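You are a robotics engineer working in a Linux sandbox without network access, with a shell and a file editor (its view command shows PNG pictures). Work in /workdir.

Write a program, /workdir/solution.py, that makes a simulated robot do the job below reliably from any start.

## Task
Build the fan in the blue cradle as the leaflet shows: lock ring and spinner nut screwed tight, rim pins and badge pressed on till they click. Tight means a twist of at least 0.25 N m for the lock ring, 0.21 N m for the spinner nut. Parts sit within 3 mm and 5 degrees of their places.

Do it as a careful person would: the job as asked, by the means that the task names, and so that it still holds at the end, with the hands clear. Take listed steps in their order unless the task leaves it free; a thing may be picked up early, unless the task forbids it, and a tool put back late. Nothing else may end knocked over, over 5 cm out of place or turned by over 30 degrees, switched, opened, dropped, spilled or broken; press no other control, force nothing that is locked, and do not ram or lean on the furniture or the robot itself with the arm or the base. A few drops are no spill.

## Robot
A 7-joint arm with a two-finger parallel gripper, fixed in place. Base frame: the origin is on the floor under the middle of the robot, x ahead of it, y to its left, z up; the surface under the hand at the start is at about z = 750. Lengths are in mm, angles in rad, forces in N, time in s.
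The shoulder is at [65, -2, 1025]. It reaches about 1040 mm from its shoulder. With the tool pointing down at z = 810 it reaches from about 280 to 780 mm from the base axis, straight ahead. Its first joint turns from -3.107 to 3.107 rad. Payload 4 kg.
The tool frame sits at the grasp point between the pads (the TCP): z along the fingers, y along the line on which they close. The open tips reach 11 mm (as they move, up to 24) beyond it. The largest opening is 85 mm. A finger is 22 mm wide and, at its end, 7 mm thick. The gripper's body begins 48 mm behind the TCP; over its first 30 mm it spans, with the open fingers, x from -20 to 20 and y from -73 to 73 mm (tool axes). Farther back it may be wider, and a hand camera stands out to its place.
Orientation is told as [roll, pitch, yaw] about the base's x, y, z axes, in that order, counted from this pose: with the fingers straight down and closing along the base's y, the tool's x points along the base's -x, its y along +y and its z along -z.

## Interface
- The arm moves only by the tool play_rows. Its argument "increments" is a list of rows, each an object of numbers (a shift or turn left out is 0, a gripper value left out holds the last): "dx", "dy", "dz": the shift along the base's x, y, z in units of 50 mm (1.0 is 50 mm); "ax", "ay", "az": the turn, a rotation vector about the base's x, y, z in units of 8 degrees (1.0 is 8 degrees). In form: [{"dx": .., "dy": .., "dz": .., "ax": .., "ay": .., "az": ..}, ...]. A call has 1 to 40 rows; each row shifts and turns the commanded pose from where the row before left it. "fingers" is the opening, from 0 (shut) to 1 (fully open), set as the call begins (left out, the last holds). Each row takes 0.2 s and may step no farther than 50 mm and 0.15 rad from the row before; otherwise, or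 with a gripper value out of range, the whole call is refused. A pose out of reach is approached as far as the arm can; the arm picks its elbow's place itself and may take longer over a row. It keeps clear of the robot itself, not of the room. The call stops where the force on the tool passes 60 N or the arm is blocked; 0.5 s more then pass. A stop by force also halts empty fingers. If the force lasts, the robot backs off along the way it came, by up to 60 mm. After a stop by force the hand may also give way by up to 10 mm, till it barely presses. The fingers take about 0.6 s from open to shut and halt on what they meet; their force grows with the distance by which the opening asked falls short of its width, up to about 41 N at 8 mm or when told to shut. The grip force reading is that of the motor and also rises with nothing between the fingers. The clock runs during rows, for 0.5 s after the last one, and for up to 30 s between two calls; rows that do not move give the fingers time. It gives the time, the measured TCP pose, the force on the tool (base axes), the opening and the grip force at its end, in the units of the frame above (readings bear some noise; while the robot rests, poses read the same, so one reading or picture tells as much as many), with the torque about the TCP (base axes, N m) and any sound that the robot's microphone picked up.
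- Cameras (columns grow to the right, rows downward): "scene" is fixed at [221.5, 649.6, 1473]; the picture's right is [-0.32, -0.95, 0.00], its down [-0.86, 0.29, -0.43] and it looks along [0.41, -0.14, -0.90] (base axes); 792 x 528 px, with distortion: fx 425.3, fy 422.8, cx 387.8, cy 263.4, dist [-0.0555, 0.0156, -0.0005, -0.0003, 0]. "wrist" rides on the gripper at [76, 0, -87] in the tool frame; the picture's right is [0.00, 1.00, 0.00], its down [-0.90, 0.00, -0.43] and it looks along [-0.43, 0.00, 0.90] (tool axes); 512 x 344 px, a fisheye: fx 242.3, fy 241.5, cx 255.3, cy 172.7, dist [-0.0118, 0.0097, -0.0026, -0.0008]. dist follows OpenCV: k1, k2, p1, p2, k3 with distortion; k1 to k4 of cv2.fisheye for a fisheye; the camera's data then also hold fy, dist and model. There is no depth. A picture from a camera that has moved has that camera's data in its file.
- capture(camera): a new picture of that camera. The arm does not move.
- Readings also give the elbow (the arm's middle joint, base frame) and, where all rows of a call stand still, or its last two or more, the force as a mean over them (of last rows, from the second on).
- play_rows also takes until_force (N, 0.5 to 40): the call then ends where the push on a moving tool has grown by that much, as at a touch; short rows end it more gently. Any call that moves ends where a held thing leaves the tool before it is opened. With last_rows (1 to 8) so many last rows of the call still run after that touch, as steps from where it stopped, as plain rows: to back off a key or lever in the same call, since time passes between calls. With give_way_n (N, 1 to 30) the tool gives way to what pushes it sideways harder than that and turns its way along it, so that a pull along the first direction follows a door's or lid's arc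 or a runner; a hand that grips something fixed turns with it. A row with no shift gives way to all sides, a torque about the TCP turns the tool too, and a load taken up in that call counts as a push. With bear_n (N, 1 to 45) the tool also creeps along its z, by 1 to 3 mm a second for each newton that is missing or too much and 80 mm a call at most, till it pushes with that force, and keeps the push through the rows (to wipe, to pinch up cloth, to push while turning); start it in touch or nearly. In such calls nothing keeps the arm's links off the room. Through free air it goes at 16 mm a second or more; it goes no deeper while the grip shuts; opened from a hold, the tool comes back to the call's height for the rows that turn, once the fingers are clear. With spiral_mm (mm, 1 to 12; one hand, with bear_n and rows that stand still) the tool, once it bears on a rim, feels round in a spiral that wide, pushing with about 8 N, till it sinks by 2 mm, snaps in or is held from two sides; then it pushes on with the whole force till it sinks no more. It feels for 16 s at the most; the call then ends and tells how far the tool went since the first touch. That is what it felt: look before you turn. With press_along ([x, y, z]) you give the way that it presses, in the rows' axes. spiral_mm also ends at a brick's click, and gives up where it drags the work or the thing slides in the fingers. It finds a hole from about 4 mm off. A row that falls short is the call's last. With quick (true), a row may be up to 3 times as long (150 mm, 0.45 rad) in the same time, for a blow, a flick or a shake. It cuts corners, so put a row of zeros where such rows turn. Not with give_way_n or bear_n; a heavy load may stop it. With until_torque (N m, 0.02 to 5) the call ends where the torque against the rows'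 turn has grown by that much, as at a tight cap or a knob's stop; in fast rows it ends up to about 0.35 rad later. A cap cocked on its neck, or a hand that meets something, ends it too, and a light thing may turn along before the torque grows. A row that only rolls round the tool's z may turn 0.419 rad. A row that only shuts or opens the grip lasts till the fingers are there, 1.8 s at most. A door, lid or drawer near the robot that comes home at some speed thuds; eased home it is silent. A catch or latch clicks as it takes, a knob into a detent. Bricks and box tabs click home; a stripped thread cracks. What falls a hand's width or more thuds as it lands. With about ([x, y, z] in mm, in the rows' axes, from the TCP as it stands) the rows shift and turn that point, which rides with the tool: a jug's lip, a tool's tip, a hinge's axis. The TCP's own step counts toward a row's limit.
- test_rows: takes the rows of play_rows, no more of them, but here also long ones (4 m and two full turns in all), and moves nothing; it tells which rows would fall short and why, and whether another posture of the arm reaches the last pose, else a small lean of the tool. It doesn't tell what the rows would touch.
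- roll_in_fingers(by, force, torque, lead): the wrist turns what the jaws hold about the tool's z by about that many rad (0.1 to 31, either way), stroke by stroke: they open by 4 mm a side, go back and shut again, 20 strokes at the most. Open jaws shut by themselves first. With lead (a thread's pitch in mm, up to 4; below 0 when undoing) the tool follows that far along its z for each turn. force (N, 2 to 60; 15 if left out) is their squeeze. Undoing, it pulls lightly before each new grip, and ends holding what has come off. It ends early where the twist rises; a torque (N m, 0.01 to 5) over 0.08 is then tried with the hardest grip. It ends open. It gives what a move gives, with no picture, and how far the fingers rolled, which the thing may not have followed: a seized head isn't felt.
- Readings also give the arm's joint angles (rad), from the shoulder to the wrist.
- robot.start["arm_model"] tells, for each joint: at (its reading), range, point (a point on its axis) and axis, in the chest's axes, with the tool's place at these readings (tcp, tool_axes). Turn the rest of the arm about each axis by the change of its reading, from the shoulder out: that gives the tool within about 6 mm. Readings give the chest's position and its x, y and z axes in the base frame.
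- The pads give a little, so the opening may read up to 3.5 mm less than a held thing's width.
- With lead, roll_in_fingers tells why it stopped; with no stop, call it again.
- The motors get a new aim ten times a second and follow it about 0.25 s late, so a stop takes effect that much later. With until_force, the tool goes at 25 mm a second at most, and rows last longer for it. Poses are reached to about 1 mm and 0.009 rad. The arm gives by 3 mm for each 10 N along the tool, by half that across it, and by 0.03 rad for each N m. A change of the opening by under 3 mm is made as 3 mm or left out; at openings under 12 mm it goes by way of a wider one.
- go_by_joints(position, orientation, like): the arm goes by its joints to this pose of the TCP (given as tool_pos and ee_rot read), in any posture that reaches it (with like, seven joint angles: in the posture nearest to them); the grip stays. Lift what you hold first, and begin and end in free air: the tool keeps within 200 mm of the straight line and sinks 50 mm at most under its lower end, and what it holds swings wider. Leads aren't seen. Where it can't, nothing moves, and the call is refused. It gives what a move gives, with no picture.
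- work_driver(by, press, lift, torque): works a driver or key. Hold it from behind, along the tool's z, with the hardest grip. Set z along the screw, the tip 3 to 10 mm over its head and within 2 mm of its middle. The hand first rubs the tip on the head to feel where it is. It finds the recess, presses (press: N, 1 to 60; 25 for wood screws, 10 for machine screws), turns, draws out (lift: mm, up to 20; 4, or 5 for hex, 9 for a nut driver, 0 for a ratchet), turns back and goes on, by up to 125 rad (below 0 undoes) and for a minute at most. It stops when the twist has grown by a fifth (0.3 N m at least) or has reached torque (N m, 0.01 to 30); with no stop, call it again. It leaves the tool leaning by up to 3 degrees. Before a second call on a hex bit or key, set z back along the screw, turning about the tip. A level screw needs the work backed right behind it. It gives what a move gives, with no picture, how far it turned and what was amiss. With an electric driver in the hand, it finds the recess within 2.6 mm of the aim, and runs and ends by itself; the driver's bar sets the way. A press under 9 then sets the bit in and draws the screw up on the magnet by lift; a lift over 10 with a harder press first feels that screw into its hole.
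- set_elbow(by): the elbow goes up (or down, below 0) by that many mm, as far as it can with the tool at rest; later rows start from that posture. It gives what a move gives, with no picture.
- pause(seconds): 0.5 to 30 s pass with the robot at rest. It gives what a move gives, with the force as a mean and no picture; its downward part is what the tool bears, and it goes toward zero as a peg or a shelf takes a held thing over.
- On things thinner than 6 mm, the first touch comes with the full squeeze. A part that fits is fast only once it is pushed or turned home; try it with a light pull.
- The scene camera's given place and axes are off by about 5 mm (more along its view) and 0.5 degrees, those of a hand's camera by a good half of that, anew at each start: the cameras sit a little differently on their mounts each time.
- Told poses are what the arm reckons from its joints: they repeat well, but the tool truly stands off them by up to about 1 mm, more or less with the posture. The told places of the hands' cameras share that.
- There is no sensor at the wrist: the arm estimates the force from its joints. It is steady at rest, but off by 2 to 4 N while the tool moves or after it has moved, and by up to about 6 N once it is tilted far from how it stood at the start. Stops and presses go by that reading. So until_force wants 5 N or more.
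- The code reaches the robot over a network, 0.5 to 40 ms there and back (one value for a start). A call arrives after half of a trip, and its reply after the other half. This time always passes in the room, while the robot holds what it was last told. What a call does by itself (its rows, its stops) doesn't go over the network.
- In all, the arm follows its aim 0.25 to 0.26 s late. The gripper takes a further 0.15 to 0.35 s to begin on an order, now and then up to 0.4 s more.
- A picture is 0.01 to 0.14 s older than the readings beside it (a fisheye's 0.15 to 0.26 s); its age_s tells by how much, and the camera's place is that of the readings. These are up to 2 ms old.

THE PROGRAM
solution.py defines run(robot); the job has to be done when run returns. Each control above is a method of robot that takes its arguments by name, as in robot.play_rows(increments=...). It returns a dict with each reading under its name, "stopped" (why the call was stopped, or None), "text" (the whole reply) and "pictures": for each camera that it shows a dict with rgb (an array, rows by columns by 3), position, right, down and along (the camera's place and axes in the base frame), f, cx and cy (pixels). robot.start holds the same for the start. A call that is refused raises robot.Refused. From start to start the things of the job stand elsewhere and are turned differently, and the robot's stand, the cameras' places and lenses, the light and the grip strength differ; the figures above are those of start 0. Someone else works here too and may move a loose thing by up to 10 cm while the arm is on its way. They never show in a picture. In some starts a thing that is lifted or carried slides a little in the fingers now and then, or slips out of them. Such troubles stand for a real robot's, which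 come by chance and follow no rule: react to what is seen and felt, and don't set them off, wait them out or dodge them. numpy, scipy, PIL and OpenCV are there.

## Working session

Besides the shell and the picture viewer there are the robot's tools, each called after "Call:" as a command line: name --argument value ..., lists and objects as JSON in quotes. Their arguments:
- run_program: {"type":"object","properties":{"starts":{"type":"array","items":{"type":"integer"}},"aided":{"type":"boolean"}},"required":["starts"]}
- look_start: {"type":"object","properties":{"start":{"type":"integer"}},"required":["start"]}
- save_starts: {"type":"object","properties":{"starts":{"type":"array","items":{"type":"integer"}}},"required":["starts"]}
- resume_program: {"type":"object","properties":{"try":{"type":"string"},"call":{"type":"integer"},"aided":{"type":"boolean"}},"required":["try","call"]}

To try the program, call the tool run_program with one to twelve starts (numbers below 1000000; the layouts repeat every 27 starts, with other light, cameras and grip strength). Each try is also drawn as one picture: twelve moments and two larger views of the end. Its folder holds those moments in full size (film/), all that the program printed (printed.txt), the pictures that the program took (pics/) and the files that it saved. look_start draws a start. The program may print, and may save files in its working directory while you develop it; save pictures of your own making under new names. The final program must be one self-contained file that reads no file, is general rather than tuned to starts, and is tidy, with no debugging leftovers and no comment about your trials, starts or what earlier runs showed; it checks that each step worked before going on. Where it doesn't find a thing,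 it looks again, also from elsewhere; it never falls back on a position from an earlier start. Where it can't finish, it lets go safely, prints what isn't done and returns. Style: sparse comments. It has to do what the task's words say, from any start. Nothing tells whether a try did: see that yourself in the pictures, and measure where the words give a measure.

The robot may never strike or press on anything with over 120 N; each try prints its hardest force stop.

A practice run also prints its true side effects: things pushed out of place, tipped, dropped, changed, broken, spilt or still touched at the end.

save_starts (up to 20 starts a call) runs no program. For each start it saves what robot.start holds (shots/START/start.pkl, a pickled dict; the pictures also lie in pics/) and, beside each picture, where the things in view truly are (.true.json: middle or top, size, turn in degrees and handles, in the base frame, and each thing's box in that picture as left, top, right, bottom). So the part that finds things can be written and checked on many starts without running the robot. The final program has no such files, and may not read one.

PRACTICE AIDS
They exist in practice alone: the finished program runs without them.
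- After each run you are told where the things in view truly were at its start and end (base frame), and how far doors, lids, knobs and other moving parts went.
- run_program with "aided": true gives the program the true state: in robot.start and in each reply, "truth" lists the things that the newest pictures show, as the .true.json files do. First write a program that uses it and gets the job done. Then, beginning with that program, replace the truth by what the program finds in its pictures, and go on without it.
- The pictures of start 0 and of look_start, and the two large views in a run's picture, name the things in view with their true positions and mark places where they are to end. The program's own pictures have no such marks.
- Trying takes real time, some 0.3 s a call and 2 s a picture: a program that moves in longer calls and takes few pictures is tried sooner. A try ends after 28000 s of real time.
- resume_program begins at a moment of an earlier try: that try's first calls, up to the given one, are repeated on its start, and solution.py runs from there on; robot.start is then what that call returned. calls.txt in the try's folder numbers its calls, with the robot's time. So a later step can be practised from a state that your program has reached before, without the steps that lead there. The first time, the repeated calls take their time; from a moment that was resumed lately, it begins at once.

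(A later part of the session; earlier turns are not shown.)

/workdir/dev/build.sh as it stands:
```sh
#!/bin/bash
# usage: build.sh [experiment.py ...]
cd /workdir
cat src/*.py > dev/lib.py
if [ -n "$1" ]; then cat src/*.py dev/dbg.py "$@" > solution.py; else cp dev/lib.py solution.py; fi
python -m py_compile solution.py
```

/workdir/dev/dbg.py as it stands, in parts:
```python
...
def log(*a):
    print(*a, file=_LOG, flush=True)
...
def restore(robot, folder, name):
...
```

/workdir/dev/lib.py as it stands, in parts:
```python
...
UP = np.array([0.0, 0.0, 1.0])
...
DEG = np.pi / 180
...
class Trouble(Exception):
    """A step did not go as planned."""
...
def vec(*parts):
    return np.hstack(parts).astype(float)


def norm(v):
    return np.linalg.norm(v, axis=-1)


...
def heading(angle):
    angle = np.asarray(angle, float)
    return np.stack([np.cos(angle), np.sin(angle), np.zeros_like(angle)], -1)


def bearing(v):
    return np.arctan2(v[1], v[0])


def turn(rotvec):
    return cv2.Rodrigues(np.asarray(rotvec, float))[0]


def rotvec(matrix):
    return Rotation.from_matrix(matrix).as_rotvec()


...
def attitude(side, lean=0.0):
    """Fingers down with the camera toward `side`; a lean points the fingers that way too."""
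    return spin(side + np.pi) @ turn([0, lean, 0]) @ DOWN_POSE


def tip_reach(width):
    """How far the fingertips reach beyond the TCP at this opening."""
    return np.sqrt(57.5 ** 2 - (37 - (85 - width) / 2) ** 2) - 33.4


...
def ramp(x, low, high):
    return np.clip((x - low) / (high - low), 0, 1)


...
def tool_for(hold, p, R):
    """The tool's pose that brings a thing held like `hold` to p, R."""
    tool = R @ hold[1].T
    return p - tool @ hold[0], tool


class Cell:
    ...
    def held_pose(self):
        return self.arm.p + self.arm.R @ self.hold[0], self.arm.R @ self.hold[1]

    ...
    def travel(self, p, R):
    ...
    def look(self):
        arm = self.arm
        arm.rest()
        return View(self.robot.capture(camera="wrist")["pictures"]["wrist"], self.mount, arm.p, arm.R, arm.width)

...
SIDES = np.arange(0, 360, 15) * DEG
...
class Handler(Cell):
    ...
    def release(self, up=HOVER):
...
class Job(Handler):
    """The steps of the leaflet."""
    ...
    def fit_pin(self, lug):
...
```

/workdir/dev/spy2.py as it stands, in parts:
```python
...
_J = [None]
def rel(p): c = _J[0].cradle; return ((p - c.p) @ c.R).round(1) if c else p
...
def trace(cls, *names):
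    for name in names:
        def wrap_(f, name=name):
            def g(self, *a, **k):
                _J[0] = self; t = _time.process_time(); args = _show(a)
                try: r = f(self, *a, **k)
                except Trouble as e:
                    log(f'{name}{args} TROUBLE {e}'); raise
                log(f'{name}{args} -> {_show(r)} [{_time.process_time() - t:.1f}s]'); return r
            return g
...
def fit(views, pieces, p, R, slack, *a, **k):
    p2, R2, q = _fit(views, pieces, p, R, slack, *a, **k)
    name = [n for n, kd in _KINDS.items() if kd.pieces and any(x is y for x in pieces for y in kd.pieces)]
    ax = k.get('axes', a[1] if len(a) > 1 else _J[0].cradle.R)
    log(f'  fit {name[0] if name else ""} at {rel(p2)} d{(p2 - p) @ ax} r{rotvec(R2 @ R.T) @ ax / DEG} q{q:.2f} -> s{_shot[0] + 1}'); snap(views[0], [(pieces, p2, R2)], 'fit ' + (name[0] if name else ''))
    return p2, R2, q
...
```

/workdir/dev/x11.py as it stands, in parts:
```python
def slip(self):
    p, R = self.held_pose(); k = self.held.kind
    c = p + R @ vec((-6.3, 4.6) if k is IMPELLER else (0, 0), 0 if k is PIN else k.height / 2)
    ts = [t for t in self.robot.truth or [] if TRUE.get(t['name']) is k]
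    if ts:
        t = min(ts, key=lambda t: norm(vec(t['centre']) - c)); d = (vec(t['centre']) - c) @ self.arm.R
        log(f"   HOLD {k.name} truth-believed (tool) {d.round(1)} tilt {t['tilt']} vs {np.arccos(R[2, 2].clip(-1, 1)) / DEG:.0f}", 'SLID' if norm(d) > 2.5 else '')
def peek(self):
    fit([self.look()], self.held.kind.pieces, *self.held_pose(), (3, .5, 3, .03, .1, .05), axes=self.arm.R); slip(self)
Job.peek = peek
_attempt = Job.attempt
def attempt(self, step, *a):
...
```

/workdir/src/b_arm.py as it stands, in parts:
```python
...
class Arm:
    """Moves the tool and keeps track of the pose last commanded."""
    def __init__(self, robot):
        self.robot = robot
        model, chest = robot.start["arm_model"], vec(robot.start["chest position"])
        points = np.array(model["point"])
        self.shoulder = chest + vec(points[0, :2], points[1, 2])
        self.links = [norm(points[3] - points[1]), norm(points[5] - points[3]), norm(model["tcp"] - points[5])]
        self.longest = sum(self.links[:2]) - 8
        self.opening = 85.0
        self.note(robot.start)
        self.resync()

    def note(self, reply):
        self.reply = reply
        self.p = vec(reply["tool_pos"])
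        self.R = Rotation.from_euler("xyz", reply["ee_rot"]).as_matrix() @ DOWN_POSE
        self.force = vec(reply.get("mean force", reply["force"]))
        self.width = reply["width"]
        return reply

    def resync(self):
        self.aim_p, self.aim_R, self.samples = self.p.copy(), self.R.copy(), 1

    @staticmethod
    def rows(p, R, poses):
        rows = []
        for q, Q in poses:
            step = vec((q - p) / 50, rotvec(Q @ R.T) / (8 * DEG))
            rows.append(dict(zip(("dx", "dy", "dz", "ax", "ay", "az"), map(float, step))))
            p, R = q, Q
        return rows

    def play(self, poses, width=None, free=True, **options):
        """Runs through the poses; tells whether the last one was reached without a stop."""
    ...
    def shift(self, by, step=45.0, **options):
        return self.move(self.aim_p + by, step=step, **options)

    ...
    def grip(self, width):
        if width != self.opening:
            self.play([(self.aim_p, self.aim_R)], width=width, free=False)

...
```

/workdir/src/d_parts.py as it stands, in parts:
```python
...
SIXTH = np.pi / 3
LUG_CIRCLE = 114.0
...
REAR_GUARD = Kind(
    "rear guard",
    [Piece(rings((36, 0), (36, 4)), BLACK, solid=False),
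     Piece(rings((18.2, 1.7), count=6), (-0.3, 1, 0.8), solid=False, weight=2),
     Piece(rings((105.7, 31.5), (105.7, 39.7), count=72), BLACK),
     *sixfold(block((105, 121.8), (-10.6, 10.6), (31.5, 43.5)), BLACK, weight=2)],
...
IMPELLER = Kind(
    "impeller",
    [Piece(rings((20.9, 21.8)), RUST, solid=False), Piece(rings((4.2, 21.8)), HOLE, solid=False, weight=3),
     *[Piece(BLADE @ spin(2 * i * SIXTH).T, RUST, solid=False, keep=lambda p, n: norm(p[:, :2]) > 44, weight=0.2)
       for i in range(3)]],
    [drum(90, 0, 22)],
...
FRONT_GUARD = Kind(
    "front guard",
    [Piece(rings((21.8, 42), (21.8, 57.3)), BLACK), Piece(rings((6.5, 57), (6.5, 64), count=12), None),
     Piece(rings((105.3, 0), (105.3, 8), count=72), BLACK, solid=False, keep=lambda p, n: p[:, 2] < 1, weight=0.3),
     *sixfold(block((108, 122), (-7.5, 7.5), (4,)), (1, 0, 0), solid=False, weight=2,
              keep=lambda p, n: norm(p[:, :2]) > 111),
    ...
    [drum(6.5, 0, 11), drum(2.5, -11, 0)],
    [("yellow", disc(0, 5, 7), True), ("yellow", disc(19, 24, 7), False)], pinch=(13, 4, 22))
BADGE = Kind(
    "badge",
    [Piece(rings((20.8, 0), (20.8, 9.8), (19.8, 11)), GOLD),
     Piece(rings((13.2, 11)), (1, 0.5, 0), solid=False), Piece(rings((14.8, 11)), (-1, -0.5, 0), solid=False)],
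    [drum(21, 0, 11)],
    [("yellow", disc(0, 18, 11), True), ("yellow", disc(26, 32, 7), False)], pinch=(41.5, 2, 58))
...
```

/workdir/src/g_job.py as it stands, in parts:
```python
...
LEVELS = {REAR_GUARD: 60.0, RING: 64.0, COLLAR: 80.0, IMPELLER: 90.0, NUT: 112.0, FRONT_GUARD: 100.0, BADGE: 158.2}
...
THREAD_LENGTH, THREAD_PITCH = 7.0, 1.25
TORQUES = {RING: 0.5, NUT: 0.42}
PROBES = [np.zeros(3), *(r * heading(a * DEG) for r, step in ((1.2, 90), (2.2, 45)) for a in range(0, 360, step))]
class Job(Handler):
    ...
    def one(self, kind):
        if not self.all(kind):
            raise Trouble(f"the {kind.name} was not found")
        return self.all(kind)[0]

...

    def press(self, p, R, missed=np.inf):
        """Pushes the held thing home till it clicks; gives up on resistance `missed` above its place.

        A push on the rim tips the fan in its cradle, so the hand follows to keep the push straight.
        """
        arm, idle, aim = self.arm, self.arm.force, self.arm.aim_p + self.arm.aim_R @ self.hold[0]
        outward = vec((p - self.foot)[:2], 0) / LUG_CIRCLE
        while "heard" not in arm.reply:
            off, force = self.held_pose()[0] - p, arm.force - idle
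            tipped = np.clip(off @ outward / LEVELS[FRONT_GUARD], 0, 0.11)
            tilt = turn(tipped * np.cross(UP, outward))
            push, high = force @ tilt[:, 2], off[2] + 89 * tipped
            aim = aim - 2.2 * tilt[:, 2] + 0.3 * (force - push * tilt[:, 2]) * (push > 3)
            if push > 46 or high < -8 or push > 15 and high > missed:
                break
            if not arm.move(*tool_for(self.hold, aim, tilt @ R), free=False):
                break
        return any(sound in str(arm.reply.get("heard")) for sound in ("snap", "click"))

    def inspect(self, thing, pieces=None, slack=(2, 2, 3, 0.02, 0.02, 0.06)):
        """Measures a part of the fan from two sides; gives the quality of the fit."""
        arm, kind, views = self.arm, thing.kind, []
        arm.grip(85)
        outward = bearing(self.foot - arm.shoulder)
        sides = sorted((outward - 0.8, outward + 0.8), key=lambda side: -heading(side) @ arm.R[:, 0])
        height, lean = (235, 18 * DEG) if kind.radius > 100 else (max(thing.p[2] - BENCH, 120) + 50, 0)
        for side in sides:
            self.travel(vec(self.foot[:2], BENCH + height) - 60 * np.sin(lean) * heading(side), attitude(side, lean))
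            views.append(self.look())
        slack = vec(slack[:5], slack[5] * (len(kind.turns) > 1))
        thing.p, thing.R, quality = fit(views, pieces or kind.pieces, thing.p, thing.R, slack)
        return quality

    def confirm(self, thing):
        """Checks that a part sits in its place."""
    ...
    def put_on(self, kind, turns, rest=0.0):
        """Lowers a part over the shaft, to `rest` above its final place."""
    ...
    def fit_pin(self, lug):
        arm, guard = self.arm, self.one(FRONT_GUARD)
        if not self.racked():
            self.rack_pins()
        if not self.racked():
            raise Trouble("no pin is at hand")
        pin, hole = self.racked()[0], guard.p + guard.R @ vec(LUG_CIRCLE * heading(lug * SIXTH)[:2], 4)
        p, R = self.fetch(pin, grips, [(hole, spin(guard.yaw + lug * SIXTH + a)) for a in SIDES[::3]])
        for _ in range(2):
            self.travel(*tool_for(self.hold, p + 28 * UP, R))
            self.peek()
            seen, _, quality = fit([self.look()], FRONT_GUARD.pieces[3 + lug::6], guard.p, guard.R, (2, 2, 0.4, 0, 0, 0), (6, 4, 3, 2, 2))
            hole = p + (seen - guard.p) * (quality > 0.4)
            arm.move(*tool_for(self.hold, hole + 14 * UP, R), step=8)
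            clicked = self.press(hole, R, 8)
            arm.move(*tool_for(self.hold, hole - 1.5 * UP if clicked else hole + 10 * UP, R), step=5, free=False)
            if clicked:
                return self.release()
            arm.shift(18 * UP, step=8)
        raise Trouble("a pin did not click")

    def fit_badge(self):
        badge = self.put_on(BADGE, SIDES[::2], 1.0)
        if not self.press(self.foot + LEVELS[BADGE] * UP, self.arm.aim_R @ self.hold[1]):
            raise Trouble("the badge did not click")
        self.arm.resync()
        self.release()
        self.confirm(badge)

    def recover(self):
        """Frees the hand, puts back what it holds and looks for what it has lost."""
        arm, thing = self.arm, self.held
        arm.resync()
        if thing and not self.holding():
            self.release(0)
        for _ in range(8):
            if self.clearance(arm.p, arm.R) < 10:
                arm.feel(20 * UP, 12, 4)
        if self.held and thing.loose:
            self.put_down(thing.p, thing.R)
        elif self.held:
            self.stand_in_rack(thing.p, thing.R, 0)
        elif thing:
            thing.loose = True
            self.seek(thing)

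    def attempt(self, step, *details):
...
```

```bash
cd /workdir && awk '/STEP fit_badge/,0' runs/033_start4/log.txt | tail -42 | sed -E 's/stopped in row.*/TOUCH/; s/ m\[[^]]*\]//' | cut -c1-130 | grep -v END; awk '/STEP fit_front_guard/,/fit_pin\(0\) TROUBLE/' runs/033_start14/log.txt | sed -E 's/stopped in row.*/TOUCH/; s/ m\[[^]]*\]//' | cut -c1-140 | grep -vE "^plan" | tail -75
```

```text
  fit front guard at [  0.4  -0.7 109.9] d[ 0.11 -0.18  0.08] r[-0.06  0.08 -0.02] q0.85 -> s59
inspect(front guard@[  0.3  -0.5 109.8]y-269t0) -> 0.85 [0.2s]
confirm(front guard@[  0.3  -0.5 109.8]y-269t0) -> None [0.2s]
== checkpoint fit_front_guard call 450 t=1038.9
>> STEP g (0) t 1038.9
  #451 play1 {'fingers': 0.26} t1040.8 p[457.1, 3.5, 984.9] f[2.21, 0.13, -3.06] w22.3 g0.0 
  #452 play13  t1044.1 p[298.8, -99.0, 834.1] f[0.4, 0.8, -0.3] w22.3 g0.1 
  fit rim pin at [-169.6  -84.6   15.9] d[-0.11 -0.45 -0.09] r[0. 0. 0.] q1.00 -> s60
  #455 play1  t1045.9 p[298.6, -99.4, 816.0] f[-0.3, 0.9, -0.5] w22.3 g0.1 
  #456 play8 {'until_force': 7} t1048.0 p[299.0, -99.5, 794.3] f[1.7, 1.6, -1.3] w22.3 g0.1 
  #457 play1 {'fingers': 0.0} t1049.3 p[299.0, -99.5, 794.2] f[1.6, 1.78, -1.41] w12.9 g42.6 
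  #458 play3  t1050.4 p[298.3, -99.1, 834.3] f[0.2, 1.6, -3.6] w12.9 g42.5 
  #459 play28  t1056.6 p[467.5, 108.8, 919.2] f[-1.1, 0.6, -2.1] w12.9 g43.0 
  #460 set_ {'by': 80} t1057.4 p[467.4, 108.0, 919.6] f[-0.8, 0.2, -1.8] w12.9 g42.7 out of reach, approached as far as the arm can: row 1
  fit rim pin at [ -1.6 113.1 140.7] d[-0.56  0.03  0.65] r[-0.04 -1.55  0.11] q0.62 -> s61
   HOLD rim pin truth-believed (tool) [0.9 0.7 0.3] tilt 0 vs 0 
  fit front guard at [  0.5  -1.4 109.9] d[ 0.1  -0.68  0.05] r[0. 0. 0.] q0.84 -> s62
  #465 play2  t1060.5 p[467.1, 107.0, 906.0] f[-0.5, 1.7, -1.6] w12.9 g43.1 
  #466 play1  t1061.2 p[466.8, 106.9, 903.9] f[-1.1, 2.1, -1.6] w12.9 g42.9 
  #467 play1  t1061.9 p[466.9, 107.2, 902.0] f[-1.1, 1.2, -0.7] w12.9 g43.5 
  #468 play1  t1062.6 p[467.3, 107.8, 900.5] f[-1.7, 1.3, 1.5] w12.9 g42.7 
  #469 play1  t1063.3 p[467.3, 108.8, 899.0] f[0.6, -0.1, 2.3] w12.9 g42.1 
  #470 play1  t1064.0 p[467.4, 109.3, 898.2] f[-1.5, 2.2, 5.7] w12.9 g43.1 
  #471 play1  t1064.7 p[467.7, 110.1, 897.1] f[0.7, 3.1, 6.9] w12.9 g43.3 
  #472 play1  t1065.5 p[467.7, 110.3, 894.4] f[0.5, 3.2, 6.0] w12.9 g43.3 
  #473 play1  t1066.2 p[468.5, 111.3, 892.2] f[1.5, 2.8, 5.6] w12.9 g42.6 
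  #474 play1  t1067.0 p[468.7, 111.0, 891.5] f[-0.3, 2.9, 10.3] w12.9 g42.1 
  #475 play1  t1067.7 p[468.9, 110.9, 891.1] f[-1.5, 1.0, 14.3] w12.9 g42.6 
  #476 play1  t1068.4 p[469.1, 110.2, 890.8] f[-1.7, 2.0, 16.0] w12.9 g43.0 
  #477 play1  t1069.1 p[468.7, 109.9, 890.5] f[-2.5, 1.8, 19.5] w12.9 g42.5 
  #478 play1  t1069.8 p[468.8, 109.9, 890.3] f[-3.1, 2.1, 23.5] w12.9 g42.5 
  #479 play1  t1070.5 p[468.6, 110.4, 889.8] f[-2.2, 1.8, 26.3] w12.9 g42.5 
  #480 play1  t1071.2 p[468.6, 110.7, 889.3] f[-1.4, 0.9, 28.8] w12.9 g42.9 
  #481 play1  t1071.9 p[468.7, 110.7, 889.0] f[-2.5, 2.0, 33.0] w12.9 g43.3 
  #482 play1  t1072.6 p[468.8, 110.9, 888.8] f[-2.8, 1.8, 35.1] w12.9 g42.3 
  #483 play1  t1073.3 p[468.3, 110.6, 883.0] f[1.0, 3.1, 31.2] w12.9 g43.1 
  #484 play1  t1074.0 p[468.4, 110.6, 882.9] f[-1.6, 3.1, 36.0] w12.9 g42.8 
  #485 play1  t1074.7 p[468.3, 110.7, 882.7] f[-0.7, 2.9, 39.5] w12.9 g43.0 
  #486 play1  t1075.4 p[468.3, 110.9, 882.6] f[-1.6, 2.9, 43.0] w12.9 g43.1 
  #487 play1  t1076.1 p[468.5, 111.1, 882.4] f[-2.6, 4.1, 47.0] w12.9 g42.5 
press([ -1.6 112.6 113.6] 8) -> False [0.1s]
  #488 play9  t1078.4 p[467.3, 106.8, 901.5] f[-1.2, 0.8, 0.2] w12.9 g42.7 
  #489 play3  t1079.5 p[467.6, 107.4, 919.8] f[1.8, 0.4, -3.2] w12.9 g42.5 
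  #490 play3  t1080.8 p[466.9, 108.1, 919.3] f[-0.7, -0.7, -1.3] w12.9 g42.6 
  #491 set_ {'by': 80} t1081.6 p[467.1, 108.1, 919.6] f[-0.7, -0.5, -1.1] w12.9 g43.3 out of reach, approached as far as the arm can: row 1
  fit rim pin at [ -1.7 114.3 146.9] d[ 0.64  0.08 -5.61] r[ 0.07 15.54 -0.07] q0.69 -> s63
   HOLD rim pin truth-believed (tool) [ 2.8  0.8 -7.8] tilt 16 vs 0 SLID
  fit front guard at [  0.7  -0.4 109.9] d[0.35 0.3  0.04] r[0. 0. 0.] q0.75 -> s64
  #496 play2  t1084.5 p[467.7, 107.6, 905.6] f[1.2, 0.5, -1.0] w12.9 g42.7 
  #497 play1  t1085.2 p[467.5, 107.5, 903.7] f[1.3, 0.6, -0.5] w12.9 g42.9 
  #498 play1  t1085.9 p[467.5, 107.6, 901.3] f[1.0, -0.1, -0.7] w12.9 g43.5 
  #499 play1  t1086.6 p[467.3, 107.3, 898.9] f[1.8, 0.6, 0.0] w12.9 g42.6 
  #500 play1  t1087.3 p[467.3, 107.6, 896.7] f[2.0, -0.1, -0.1] w12.9 g43.0 
  #501 play1  t1088.0 p[467.4, 107.7, 895.7] f[1.0, 0.7, 2.4] w12.9 g43.2 
  #502 play1  t1088.7 p[467.6, 108.7, 894.6] f[0.9, 2.2, 3.6] w12.9 g42.9 
  #503 play1  t1089.4 p[467.6, 109.3, 892.4] f[0.7, 2.2, 3.3] w12.9 g42.9 
  #504 play1  t1090.1 p[467.7, 110.0, 890.4] f[1.4, 2.7, 2.2] w12.9 g42.7 
  #505 play1  t1090.8 p[467.6, 109.5, 886.7] f[2.7, -0.2, 1.2] w12.9 g43.2 
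  #506 play1  t1091.5 p[467.8, 110.1, 885.8] f[1.0, 1.2, 2.2] w12.9 g42.8 
  #507 play1  t1092.2 p[467.9, 110.5, 885.7] f[2.0, 0.3, 7.4] w12.9 g42.9 
  #508 play1  t1093.0 p[467.9, 110.6, 885.5] f[0.6, 1.1, 11.2] w12.9 g43.1 
  #509 play1  t1093.7 p[467.9, 110.7, 885.0] f[-0.2, 1.0, 15.1] w12.9 g42.8 
  #510 play1  t1094.3 p[468.0, 110.5, 884.5] f[-1.0, 0.1, 18.3] w12.9 g43.0 
  #511 play1  t1095.0 p[467.9, 110.5, 884.2] f[-0.4, 0.3, 22.1] w12.9 g42.6 
  #512 play1  t1095.8 p[467.8, 110.6, 883.9] f[0.1, -0.1, 25.7] w12.9 g42.4 
  #513 play1  t1096.5 p[468.0, 110.8, 883.5] f[-0.9, 1.4, 29.2] w12.9 g42.8 
  #514 play1  t1097.2 p[467.9, 111.0, 883.0] f[-0.1, 1.3, 31.1] w12.9 g42.8 
  #515 play1  t1097.9 p[467.9, 111.2, 882.9] f[-0.8, 0.9, 35.5] w12.9 g43.2 
  #516 play1  t1098.6 p[467.9, 111.4, 882.6] f[-1.7, 0.7, 39.6] w12.9 g42.8 
  #517 play1  t1099.3 p[467.9, 111.7, 882.4] f[-1.2, 1.7, 43.2] w12.9 g43.1 
  #518 play1  t1100.0 p[467.5, 112.1, 882.2] f[-0.3, 2.0, 46.8] w12.9 g42.2 
press([ -1.4 113.6 113.6] 8) -> False [0.1s]
  #519 play9  t1102.3 p[466.4, 106.3, 900.7] f[0.2, -4.0, -3.4] w12.9 g42.9 
  #520 play3  t1103.4 p[467.3, 106.1, 919.0] f[-0.3, -2.3, -3.8] w12.9 g43.3 
fit_pin(0) TROUBLE a pin did not click
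```

```bash
cd /workdir && grep -nE "#7(2[5-9]|3[0-9]) " runs/033_start4/log.txt | sed -E 's/stopped in row.*/TOUCH/; s/ m\[[^]]*\]//' | cut -c1-130; grep END runs/033_start4/log.txt runs/033_start26/log.txt | grep -E "pin|badge" | cut -c1-100; ls runs/033_start14/ck*
cat > dev/x12.py <<'E'
def state(job, tag):
    r = job.robot.capture(camera='wrist'); a = job.arm
    pin = min((t for t in r['truth'] if t['name'] == 'rim pin'), key=lambda t: norm(vec(t['centre']) - job.held_pose()[0]))
    o = {t['name']: t for t in r['truth']}
    log('   ST', tag, 'believed', rel(job.held_pose()[0]), 'tooltilt', (rotvec(a.R @ job.R0.T) / DEG).round(1), 'F', a.force, '| pin', rel(vec(pin['centre'])), pin['tilt'],
        *[(n.split()[1], rel(vec(o[n]['centre'])), o[n]['tilt']) for n in ('small front guard', 'dished rear guard') if n in o])
def run(robot):
    job = restore(robot, '033_start14', 'fit_front_guard'); _J[0] = job; arm = job.arm
    move, press = Arm.move, Job.press
    def spy_move(self, *a, **k):
        r = move(self, *a, **k)
        if getattr(job, 'R0', None) is not None:
            state(job, '')
            if arm.force[2] > 21: raise KeyboardInterrupt
        return r
    def spy_press(self, *a):
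        job.R0 = arm.R; state(job, 'start'); return press(self, *a)
    Arm.move, Job.press = spy_move, spy_press
    try: job.fit_pin(0)
    except KeyboardInterrupt: pass
    Arm.move = move
    pin, R = arm.aim_p + arm.aim_R @ job.hold[0], arm.aim_R @ job.hold[1]
    for a, b in ((-2, 0), (-4, 0), (0, 0), (2, 0), (4, 0), (0, 0), (0, 3), (0, -3)):
        at = job.held_pose()[0]; T = turn(vec(a, b, 0) * DEG)
        arm.move(*tool_for(job.hold, pin, T @ R), free=False); heard = arm.reply.get('heard'); state(job, (a, b, heard))
        if heard: break
E
dev/build.sh dev/spy2.py dev/x11.py dev/x12.py
```

```text
807:  #725 play1  t1390.1 p[409.8, 397.3, 942.6] f[-1.5, -2.5, 11.4] w42.0 g41.3 
808:  #726 play1  t1390.8 p[409.8, 397.2, 942.6] f[-1.7, -2.4, 14.4] w42.0 g40.6 
809:  #727 play1  t1391.5 p[409.7, 397.3, 942.6] f[-1.0, -3.3, 17.3] w42.0 g40.4 
810:  #728 play1  t1392.2 p[409.8, 397.2, 942.5] f[-1.8, -2.2, 20.2] w42.0 g41.3 
811:  #729 play1  t1392.9 p[409.7, 397.2, 942.5] f[-1.3, -3.3, 23.2] w42.0 g41.0 
812:  #730 play1  t1393.6 p[409.6, 397.2, 942.4] f[-1.1, -3.0, 26.1] w42.0 g41.0 
813:  #731 play1  t1394.3 p[409.7, 397.1, 942.5] f[-1.0, -2.1, 28.4] w42.0 g40.7 
814:  #732 play1  t1395.0 p[409.8, 397.2, 940.1] f[-1.1, -2.1, 29.0] w42.0 g40.8 
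815:  #733 play1  t1395.7 p[409.8, 397.2, 939.9] f[-1.7, -2.8, 31.8] w42.0 g40.8 
816:  #734 play1  t1396.4 p[409.7, 397.2, 939.8] f[-1.5, -2.1, 34.7] w42.0 g40.9 
817:  #735 play1  t1397.1 p[409.7, 396.9, 939.3] f[-2.2, -3.6, 38.2] w42.0 g40.4 heard: snap
819:  #736 play1 {'fingers': 0.51} t1399.5 p[409.9, 397.0, 940.3] f[-0.26, -1.7, -0.35] w42.8 g0.1 heard: pop
820:  #737 play1 {'fingers': 0.68} t1400.7 p[409.9, 397.0, 940.3] f[-0.26, -1.71, -0.53] w57.6 g0.1 
821:  #738 play3  t1401.8 p[407.0, 393.5, 954.1] f[0.1, -0.1, -0.4] w57.6 g0.2 
822:  #739 play1 {'fingers': 1.0} t1402.9 p[407.0, 393.5, 954.0] f[0.18, -0.27, -0.22] w85.2 g0.2 
runs/033_start4/log.txt:   END spinner nut [ -0.   -0.5 133. ] -113.0 0
runs/033_start4/log.txt:   END centre badge [  0.7   0.2 175. ] 61.0 0
runs/033_start4/log.txt:   END rim pin [ 96.2 -61.3 114. ] -11.0 1
runs/033_start4/log.txt:   END rim pin [101.1  52.6 114. ] 98.0 0
runs/033_start4/log.txt:   END rim pin [  4.2 114.  114. ] -1.0 0
runs/033_start4/log.txt:   END rim pin [-96.9  60.9 114. ] -137.0 0
runs/033_start4/log.txt:   END rim pin [-101.1  -53.6  114. ] 13.0 0
runs/033_start4/log.txt:   END rim pin [  -4.9 -114.4  114. ] 37.0 0
runs/033_start26/log.txt:   END spinner nut [  0.2   0.1 133. ] -82.0 0
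runs/033_start26/log.txt:   END centre badge [  1.2   0.1 174. ] -134.0 0
runs/033_start26/log.txt:   END rim pin [ 99.1  58.2 114. ] -73.0 0
runs/033_start26/log.txt:   END rim pin [  0.1 114.1 114. ] -136.0 0
runs/033_start26/log.txt:   END rim pin [ 99.2 -55.8 114. ] -164.0 0
runs/033_start26/log.txt:   END rim pin [-98.9  56.  114. ] 136.0 0
runs/033_start26/log.txt:   END rim pin [   1.3 -113.9  114. ] 166.0 0
runs/033_start26/log.txt:   END rim pin [-97.8 -58.  114. ] -102.0 0
runs/033_start14/ck_fit_front_guard.pkl
runs/033_start14/ck_fit_rear_guard.pkl
runs/033_start14/ck_g.pkl
runs/033_start14/ck_glockring.pkl
runs/033_start14/ck_gspinnernut.pkl
runs/033_start14/ck_rack_pins.pkl
runs/033_start14/ck_slide_onimpeller.pkl
runs/033_start14/ck_slide_onshaftcollar.pkl
```

Call:
resume_program --try "033_start14" --call 450 --aided true

```text
start 14: the program ran to its end; ended at 1080 s after 64 calls; force stops 0; side effects: none; picture: runs/034_start14/film.png
truly, at the start (base frame, mm): fan motor middle [617.0, -374.0, 813.0], turned -163.0 degrees; dished rear guard middle [363.0, 330.0, 772.0], turned -150.0 degrees; shaft collar middle [416.0, -146.0, 755.0], turned 25.0 degrees; small impeller middle [713.0, 228.0, 761.0], turned -70.0 degrees; small front guard middle [372.0, -339.0, 782.0], turned 164.0 degrees; lock ring middle [589.0, 14.0, 757.0], turned 85.0 degrees; spinner nut middle [688.0, -468.0, 761.0], turned 126.0 degrees; centre badge middle [577.0, 452.0, 755.0], turned -130.0 degrees; rim pin middle [559.0, 148.0, 756.0], turned 138.0 degrees; rim pin middle [420.0, 139.0, 756.0], turned -175.0 degrees; rim pin middle [491.0, -154.0, 756.0], turned 102.0 degrees; rim pin middle [408.0, 63.0, 756.0], turned -106.0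 degrees; rim pin middle [656.0, 16.0, 756.0], turned 179.0 degrees; rim pin middle [593.0, 97.0, 756.0], turned 14.0 degrees; leaflet middle [790.0, -163.0, 883.0], turned -92.0 degrees
truly, at the end (base frame, mm): fan motor middle [470.0, -10.0, 823.0], turned 91.0 degrees; dished rear guard middle [470.0, -10.0, 842.0], turned 151.0 degrees; small impeller middle [465.0, -17.0, 861.0], turned -90.0 degrees; small front guard middle [470.0, -10.0, 892.0], turned -149.0 degrees; lock ring middle [470.0, -10.0, 831.0], turned 42.0 degrees; spinner nut middle [470.0, -10.0, 883.0], turned 112.0 degrees; centre badge middle [577.0, 452.0, 755.0], turned -130.0 degrees; rim pin middle [300.0, -28.0, 766.0], turned 75.0 degrees; rim pin middle [300.0, 75.0, 766.0], turned 39.0 degrees; rim pin middle [300.0, -61.0, 766.0], turned -16.0 degrees; rim pin middle [300.0, 7.0, 766.0], turned -3.0 degrees; rim pin middle [301.0, 41.0, 766.0], turned -71.0 degrees; rim pin middle [468.0, 104.0, 864.0], turned 121.0 degrees; leaflet middle [790.0, -163.0, 883.0], turned -92.0 degrees
```

```bash
cd /workdir && grep -E "ST |Error|heard" runs/034_start14/log.txt | sed -E 's/ +/ /g; s/\[ /[/g; s/\. / /g; s/ \]/]/g' | cut -c1-210; tail -3 runs/034_start14/printed.txt
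```

```text
 ST start believed [-1.3 113.8 127.6] tooltilt [0 0 0.] F [1.6 0.2 -0.2] | pin [-1 114.5 128] 0 ('front', array([1.3, -0.5, 142]), 0) ('rear', array([1.3, 0.5, 92]), 0)
 ST believed [-1.7 113.8 125.3] tooltilt [0.6 0 -0.1] F [0.7 0.6 -0.6] | pin [-1 114.5 125] 0 ('front', array([1.3, -0.5, 142]), 0) ('rear', array([1.3, 0.5, 92]), 0)
 ST believed [-1.6 113.7 123.7] tooltilt [0.5 0 -0] F [0.2 0.9 0.6] | pin [-1 114.5 124] 0 ('front', array([1.3, -0.5, 142]), 0) ('rear', array([1.3, 0.5, 92]), 0)
 ST believed [-1.2 114.6 122] tooltilt [0.6 -0.1 -0] F [-0.8 1.7 3.1] | pin [0 114.5 122] 0 ('front', array([1.3, 1.5, 142]), 0) ('rear', array([1.3, 0.5, 92]), 0)
 ST believed [-1.4 115.4 120.7] tooltilt [0 -0.4 -0.2] F [1.5 1.8 3.3] | pin [0 115.5 121] 1 ('front', array([1.3, 3.5, 142]), 1) ('rear', array([1.3, 1.5, 92]), 1)
 ST believed [-1.2 116.6 119.3] tooltilt [-0.2 -0.8 -0.1] F [2 1.7 4.3] | pin [0 116.5 120] 1 ('front', array([1.3, 4.5, 143]), 2) ('rear', array([1.3, 2.5, 93]), 2)
 ST believed [-0.5 117.6 118.1] tooltilt [-1 -0.7 0] F [1.1 2.7 5] | pin [-0 118.5 118] 1 ('front', array([1.3, 5.5, 143]), 2) ('rear', array([0.3, 3.5, 93]), 2)
 ST believed [0 119.2 116] tooltilt [-1.5 -0.7 -0.3] F [1.2 4.3 5.3] | pin [1 119.5 116] 2 ('front', array([1.3, 7.5, 143]), 3) ('rear', array([0.3, 4.5, 93]), 3)
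 ST believed [0.1 119.2 114.5] tooltilt [-2.3 -0.7 -0.2] F [2.2 2.2 4.9] | pin [1 119.5 114] 3 ('front', array([0.3, 8.5, 143]), 3) ('rear', array([0.3, 4.5, 93]), 3)
 ST believed [-0.2 119.4 113.4] tooltilt [-2.3 -0.7 -0.3] F [1.4 1.3 8.7] | pin [1 119.5 114] 3 ('front', array([1.3, 8.5, 143]), 4) ('rear', array([0.3, 4.5, 94]), 4)
 ST believed [0 119.7 112.9] tooltilt [-2.9 -0.7 -0] F [0.4 2.2 11.8] | pin [1 120.5 113] 3 ('front', array([1.3, 8.5, 143]), 4) ('rear', array([0.3, 4.5, 94]), 4)
 ST believed [0 119.8 112.4] tooltilt [-2.8 -0.9 -0.1] F [0.9 1.8 14.2] | pin [1 120.5 113] 3 ('front', array([1.3, 8.5, 143]), 4) ('rear', array([0.3, 4.5, 94]), 4)
 ST believed [0 119.8 111.9] tooltilt [-2.8 -1 -0.1] F [0.5 1.7 17.4] | pin [1 120.5 112] 3 ('front', array([1.3, 8.5, 143]), 4) ('rear', array([0.3, 4.5, 94]), 4)
 #491 play1 t1069.0 p[468.8, 115.8, 885.5] f[1.2, 1.7, 15.2] m[-0.03, -0.14, 0.18] w12.9 g42.5 heard: snap
 ST believed [0.3 120 107.2] tooltilt [-2.8 -1 -0.2] F [1.2 1.7 15.2] | pin [1 120.5 108] 4 ('front', array([1.3, 8.5, 144]), 4) ('rear', array([0.3, 4.5, 94]), 4)
 ST believed [-0.6 113.9 113.3] tooltilt [0.5 -0.5 -0.1] F [0.6 2.6 -0.2] | pin [0 114.5 114] 0 ('front', array([1.3, 0.5, 142]), 0) ('rear', array([1.3, 0.5, 92]), 0)
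 ST believed [-1.8 113.7 152] tooltilt [0.5 -0.6 -0.1] F [2.1 1.5 0.5] | pin [-1 114.5 114] 0 ('front', array([1.3, 0.5, 142]), 0) ('rear', array([1.3, 0.5, 92]), 0)
 ST (-2, 0, None) believed [-1.8 113.6 152.3] tooltilt [-1.7 -0.3 -0.2] F [1.4 0.8 -0.9] | pin [-1 114.5 114] 0 ('front', array([1.3, 0.5, 142]), 0) ('rear', array([1.3, 0.5, 92]), 0)
 ST (-4, 0, None) believed [-1.8 114.5 152.2] tooltilt [-3.4 -0.4 -0.2] F [-0.3 1.2 -1.2] | pin [-1 114.5 114] 0 ('front', array([1.3, 0.5, 142]), 0) ('rear', array([1.3, 0.5, 92]), 0)
 ST (0, 0, None) believed [-2.5 114.3 152.4] tooltilt [0.5 -0.2 -0.1] F [-0.2 -0.5 -2.3] | pin [-1 114.5 114] 0 ('front', array([1.3, 0.5, 142]), 0) ('rear', array([1.3, 0.5, 92]), 0)
 ST (2, 0, None) believed [-2.6 114.7 152] tooltilt [2.5 -0.2 -0.1] F [0.5 -1.6 -0.8] | pin [-1 114.5 114] 0 ('front', array([1.3, 0.5, 142]), 0) ('rear', array([1.3, 0.5, 92]), 0)
 ST (4, 0, None) believed [-2.6 113.9 151.9] tooltilt [4.5 -0.1 -0.2] F [1.1 -1 0.4] | pin [-1 114.5 114] 0 ('front', array([1.3, 0.5, 142]), 0) ('rear', array([1.3, 0.5, 92]), 0)
 ST (0, 0, None) believed [-2.2 114 151.8] tooltilt [0.6 -0.2 -0.3] F [1.5 2.9 0.2] | pin [-1 114.5 114] 0 ('front', array([1.3, 0.5, 142]), 0) ('rear', array([1.3, 0.5, 92]), 0)
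 ST (0, 3, None) believed [-1.5 114.4 152.3] tooltilt [0.6 2.7 -0.2] F [2.5 1.1 -1.9] | pin [-1 114.5 114] 0 ('front', array([1.3, 0.5, 142]), 0) ('rear', array([1.3, 0.5, 92]), 0)
 ST (0, -3, None) believed [-2.1 114.3 152.2] tooltilt [0.7 -3.3 -0.2] F [1 -1.4 -2.9] | pin [-1 114.5 114] 0 ('front', array([1.3, 0.5, 142]), 0) ('rear', array([1.3, 0.5, 92]), 0)
```

```bash
cd /workdir; for r in 033_start4 033_start26; do grep -B1 "heard: snap" runs/$r/log.txt | grep -v "^--" | sed -E 's/.* f\[[^,]*,[^,]*, ([^]]*)\].*/\1/' | paste -sd' '; done
python - <<'E'
s=open('src/g_job.py').read()
a=s.index('    def press('); b=s.index('    def inspect(')
s=s[:a]+'''    def press(self, tip, p, limit):
        """Pushes the tool's point `tip` down to p till something clicks; tells whether it did.

        A push on the rim tips the fan in its cradle, so the hand follows to keep the push straight.
        """
        arm, idle, R = self.arm, self.arm.force, self.arm.aim_R
        aim, sway = arm.aim_p + R @ tip, 0.0
        outward = vec((p - self.foot)[:2], 0) / LUG_CIRCLE
        across = np.cross(UP, outward)
        arm.sounds = ""
        for step in range(60):
            off, force = arm.p + arm.R @ tip - p, arm.force - idle
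            if arm.clicked() or force[2] > limit or off[2] < -14 or force[2] > 12 and off[2] > 3:
                break
            sway = max(sway, ramp(off[2], 5, -1), ramp(force[2], 4, 9))
            wiggle = 1.5 * np.sin(step * np.pi / 2) * (force[2] > 19)
            aim = aim + outward * 0.8 * (RIM_SWAY * sway + wiggle - off @ outward) + across * 0.3 * (force @ across)
            aim = aim - UP * (1.0 if force[2] > 19 else 1.8)
            tilt = turn(np.cross(UP, outward * RIM_SWAY * sway + across * (off @ across)) / 95)
            if not arm.move(aim - tilt @ R @ tip, tilt @ R, free=False):
                break
        return arm.clicked()

    def press_home(self, top, R):
        """Presses a part that stands in its place with the shut fingertips; `top` is where its top is to end."""
        arm, tip = self.arm, tip_reach(0) * UP
        arm.grip(0)
        self.travel(top + 20 * UP - R @ tip, R)
        arm.move(top + 7 * UP - R @ tip, step=7)
        clicked = self.press(tip, top, 50)
        arm.move(top + 3 * UP - R @ tip, R, step=5, free=False)
        arm.shift(25 * UP, step=14)
        return clicked

'''+s[b:]
a=s.index('        for _ in range(2):\n            self.travel(*tool_for(self.hold, p + 28'); b=s.index('    def recover(')
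s=s[:a]+'''        self.travel(*tool_for(self.hold, p + 28 * UP, R))
        self.peek()
        seen, _, quality = fit([self.look()], FRONT_GUARD.pieces[3 + lug::6], guard.p, guard.R, (2, 2, 0.4, 0, 0, 0), (6, 4, 3, 2, 2))
        hole = p + (seen - guard.p) * (quality > 0.4) + self.bias(lug)
        arm.move(*tool_for(self.hold, hole + 13 * UP, R), step=8)
        arm.play([tool_for(self.hold, hole + max(4.5, 11 - i) * UP + 0.9 * heading(i * SIXTH) * (3 < i < 16), R) for i in range(17)], free=False)
        clicked = self.press(self.hold[0], hole, 28)
        if not clicked and self.held_pose()[0][2] > hole[2] + 1:
            arm.move(*tool_for(self.hold, hole + 14 * UP, R), step=5, free=False)
            raise Trouble("a pin missed its hole")
        arm.move(*tool_for(self.hold, hole + (3 - 4.5 * clicked) * UP, R), step=5, free=False)
        self.release()
        if not arm.clicked() and not self.press_home(hole + 11 * UP, arm.aim_R):
            raise Trouble("a pin did not click")

    def fit_badge(self):
        badge = self.one(BADGE)
        if badge.loose:
            self.put_on(BADGE, SIDES[::2], 1.0)
            self.release()
            self.confirm(badge)
        if not self.press_home(self.foot + (LEVELS[BADGE] + 11) * UP, attitude(bearing(self.arm.R[:, 0]))):
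            raise Trouble("the badge did not click")

'''+s[b:]
s=s.replace("TORQUES = {","RIM_SWAY = 6.2\nTORQUES = {")
open('src/g_job.py','w').write(s)
s=open('src/b_arm.py').read()
s=s.replace("        self.opening = 85.0\n","        self.opening, self.sounds = 85.0, \"\"\n")
s=s.replace('''        self.width = reply["width"]
        return reply
''','''        self.width = reply["width"]
        self.sounds += str(reply.get("heard", ""))
        return reply

    def clicked(self):
        """Whether something has clicked home and not come off again since `sounds` was cleared."""
        return max(self.sounds.rfind("snap"), self.sounds.rfind("click")) > self.sounds.rfind("pop")
''')
open('src/b_arm.py','w').write(s)
s=open('src/d_parts.py').read()
s=s.replace("pinch=(13, 4, 22)","pinch=(13, 1.8, 22)")
open('src/d_parts.py','w').write(s)
s=open('dev/x11.py').read()
s=s.replace("d = (vec(t['centre']) - c) @ self.arm.R","d = (vec(t['centre']) - c) @ self.arm.R * ([0, 0, 1] if k is IMPELLER else [1, 1, .3] if k is REAR_GUARD else 1)")
s=s.replace("Job.peek = peek","Job.peek = peek\nJob.bias = lambda self, lug: 0")
open('dev/x11.py','w').write(s)
s=open('dev/spy2.py').read()
s=s.replace("        def wrap_(f, name=name):\n","        def wrap_(f, name=name):\n            @functools.wraps(f)\n")
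open('dev/spy2.py','w').write(s)
E
cat > dev/x12.py <<'E'
BIAS = [(-1.2, 0), (1.2, 0), (0, 1.2), (-1, -1), (1, -1), (-1.4, 0)]
def bias(self, lug):
    a = self.one(FRONT_GUARD).yaw + lug * SIXTH
    return BIAS[lug][0] * heading(a) + BIAS[lug][1] * heading(a + np.pi / 2)
Job.bias = bias
_press = Job.press
def press(self, tip, p, limit):
    arm = self.arm; out = vec((p - self.foot)[:2], 0) / LUG_CIRCLE; ax = np.array([out, np.cross(UP, out), UP]); rows = []; move = Arm.move
    def note(): rows.append('%.1f,%.1f,%.1f:%.0f' % (*ax @ (arm.p + arm.R @ tip - p), arm.force[2]))
    def spy(*a, **k): r = move(*a, **k); note(); return r
    note(); Arm.move = spy
    try: return _press(self, tip, p, limit)
    finally: Arm.move = move; log('   PRESS', ' '.join(rows))
Job.press = press
def run(robot):
    job = restore(robot, '033_start14', 'fit_front_guard'); _J[0] = job; job.arm.sounds = ''
    try:
        for lug in range(6): job.attempt(job.fit_pin, lug)
        job.attempt(job.fit_badge)
    except Exception: log(_tb.format_exc())
    job.look()
    for t in job.robot.truth:
        if 'pin' in t['name'] or 'badge' in t['name']: log('   END', t['name'], rel(vec(t['centre'])), t['yaw'], t['tilt'])
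E
dev/build.sh dev/spy2.py dev/x11.py dev/x12.py
```

```text
17.3 14.3 16.8 13.3 10.0 9.0 18.6 14.2 17.3 15.5 17.7 15.2 34.7 38.2
17.0 14.5 18.4 14.9 14.6 6.8 14.1 12.8 23.2 20.7 16.3 20.6 24.4 24.7
```

Call:
resume_program --try "033_start14" --call 450 --aided true

```text
start 14: the program ran to its end; ended at 1111 s after 62 calls; force stops 0; side effects: none; picture: runs/035_start14/film.png
truly, at the start (base frame, mm): fan motor middle [617.0, -374.0, 813.0], turned -163.0 degrees; dished rear guard middle [363.0, 330.0, 772.0], turned -150.0 degrees; shaft collar middle [416.0, -146.0, 755.0], turned 25.0 degrees; small impeller middle [713.0, 228.0, 761.0], turned -70.0 degrees; small front guard middle [372.0, -339.0, 782.0], turned 164.0 degrees; lock ring middle [589.0, 14.0, 757.0], turned 85.0 degrees; spinner nut middle [688.0, -468.0, 761.0], turned 126.0 degrees; centre badge middle [577.0, 452.0, 755.0], turned -130.0 degrees; rim pin middle [559.0, 148.0, 756.0], turned 138.0 degrees; rim pin middle [420.0, 139.0, 756.0], turned -175.0 degrees; rim pin middle [491.0, -154.0, 756.0], turned 102.0 degrees; rim pin middle [408.0, 63.0, 756.0], turned -106.0 degrees; rim pin middle [656.0, 16.0, 756.0], turned 179.0 degrees; rim pin middle [593.0, 97.0, 756.0], turned 14.0 degrees; leaflet middle [790.0, -163.0, 883.0], turned -92.0 degrees
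truly, at the end (base frame, mm): fan motor middle [470.0, -10.0, 823.0], turned 91.0 degrees; dished rear guard middle [470.0, -10.0, 842.0], turned 151.0 degrees; small impeller middle [465.0, -17.0, 861.0], turned -90.0 degrees; small front guard middle [470.0, -10.0, 892.0], turned -149.0 degrees; lock ring middle [470.0, -10.0, 831.0], turned 42.0 degrees; spinner nut middle [470.0, -10.0, 883.0], turned 112.0 degrees; centre badge middle [577.0, 452.0, 755.0], turned -130.0 degrees; rim pin middle [300.0, -28.0, 766.0], turned 75.0 degrees; rim pin middle [300.0, 75.0, 766.0], turned 39.0 degrees; rim pin middle [300.0, -61.0, 766.0], turned -16.0 degrees; rim pin middle [300.0, 7.0, 766.0], turned -3.0 degrees; rim pin middle [370.0, 46.0, 864.0], turned 132.0 degrees; rim pin middle [468.0, 104.0, 864.0], turned -104.0 degrees
```

```bash
cd /workdir && grep -E "PRESS|Error|TROUBLE|END|HOLD|^press|pop" runs/035_start14/log.txt | sed -E 's/ +/ /g; s/\[ /[/g; s/\. / /g; s/ \]/]/g' | cut -c1-420
```

```text
 HOLD rim pin truth-believed (tool) [-0.7 -1.1 0] tilt 0 vs 0 
press([4.99 -0 25.77] [-1.8 112.5 113.6] 28) -> True [0.1s]
 PRESS 1.5,-1.3,6.9:4 1.9,-1.3,6.1:6 1.9,-1.5,5.7:8 1.3,-1.5,4.2:10 2.1,-1.6,3.4:10 2.6,-1.6,1.9:9 3.6,-1.8,0.8:10 3.3,-2.1,-0.6:12 3.7,-2.2,-1.1:15 4.0,-2.1,-1.7:19 4.3,-2.1,-2.0:22 4.6,-2.1,-2.5:24 4.8,-2.1,-2.7:26 4.9,-2.0,-2.9:25 7.0,-1.9,-7.5:19
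 HOLD rim pin truth-believed (tool) [0.3 -0.6 -0.7] tilt 1 vs 0 
press([4.84 -0 25.8] [-100.2 56.2 114] 28) -> True [0.0s]
 PRESS 0.9,0.3,6.1:4 1.3,0.6,5.5:7 1.0,0.4,3.9:10 1.7,0.5,2.1:8 2.7,1.3,0.3:8 2.3,1.0,-0.4:7 2.7,1.0,-0.6:12 2.9,1.1,-0.8:12 4.0,0.9,-2.1:13 4.5,0.8,-5.4:8
fit_pin(2) TROUBLE the rim pin cannot be reached
fit_pin(2) TROUBLE the rim pin cannot be reached
fit_pin(2) TROUBLE the rim pin cannot be reached
fit_pin(2) TROUBLE the rim pin cannot be reached
 END spinner nut [1.3 0.5 133] 112.0 0
 END centre badge [107.1 462.8 5] -130.0 0
 END rim pin [-168.6 -18 16] 75.0 0
 END rim pin [-168.9 85 16] 39.0 0
 END rim pin [-168.6 -51 16] -16.0 0
 END rim pin [-168.7 17 16] -3.0 0
 END rim pin [-98.8 56.2 114] 132.0 2
 END rim pin [-1 114.5 114] -104.0 1
```

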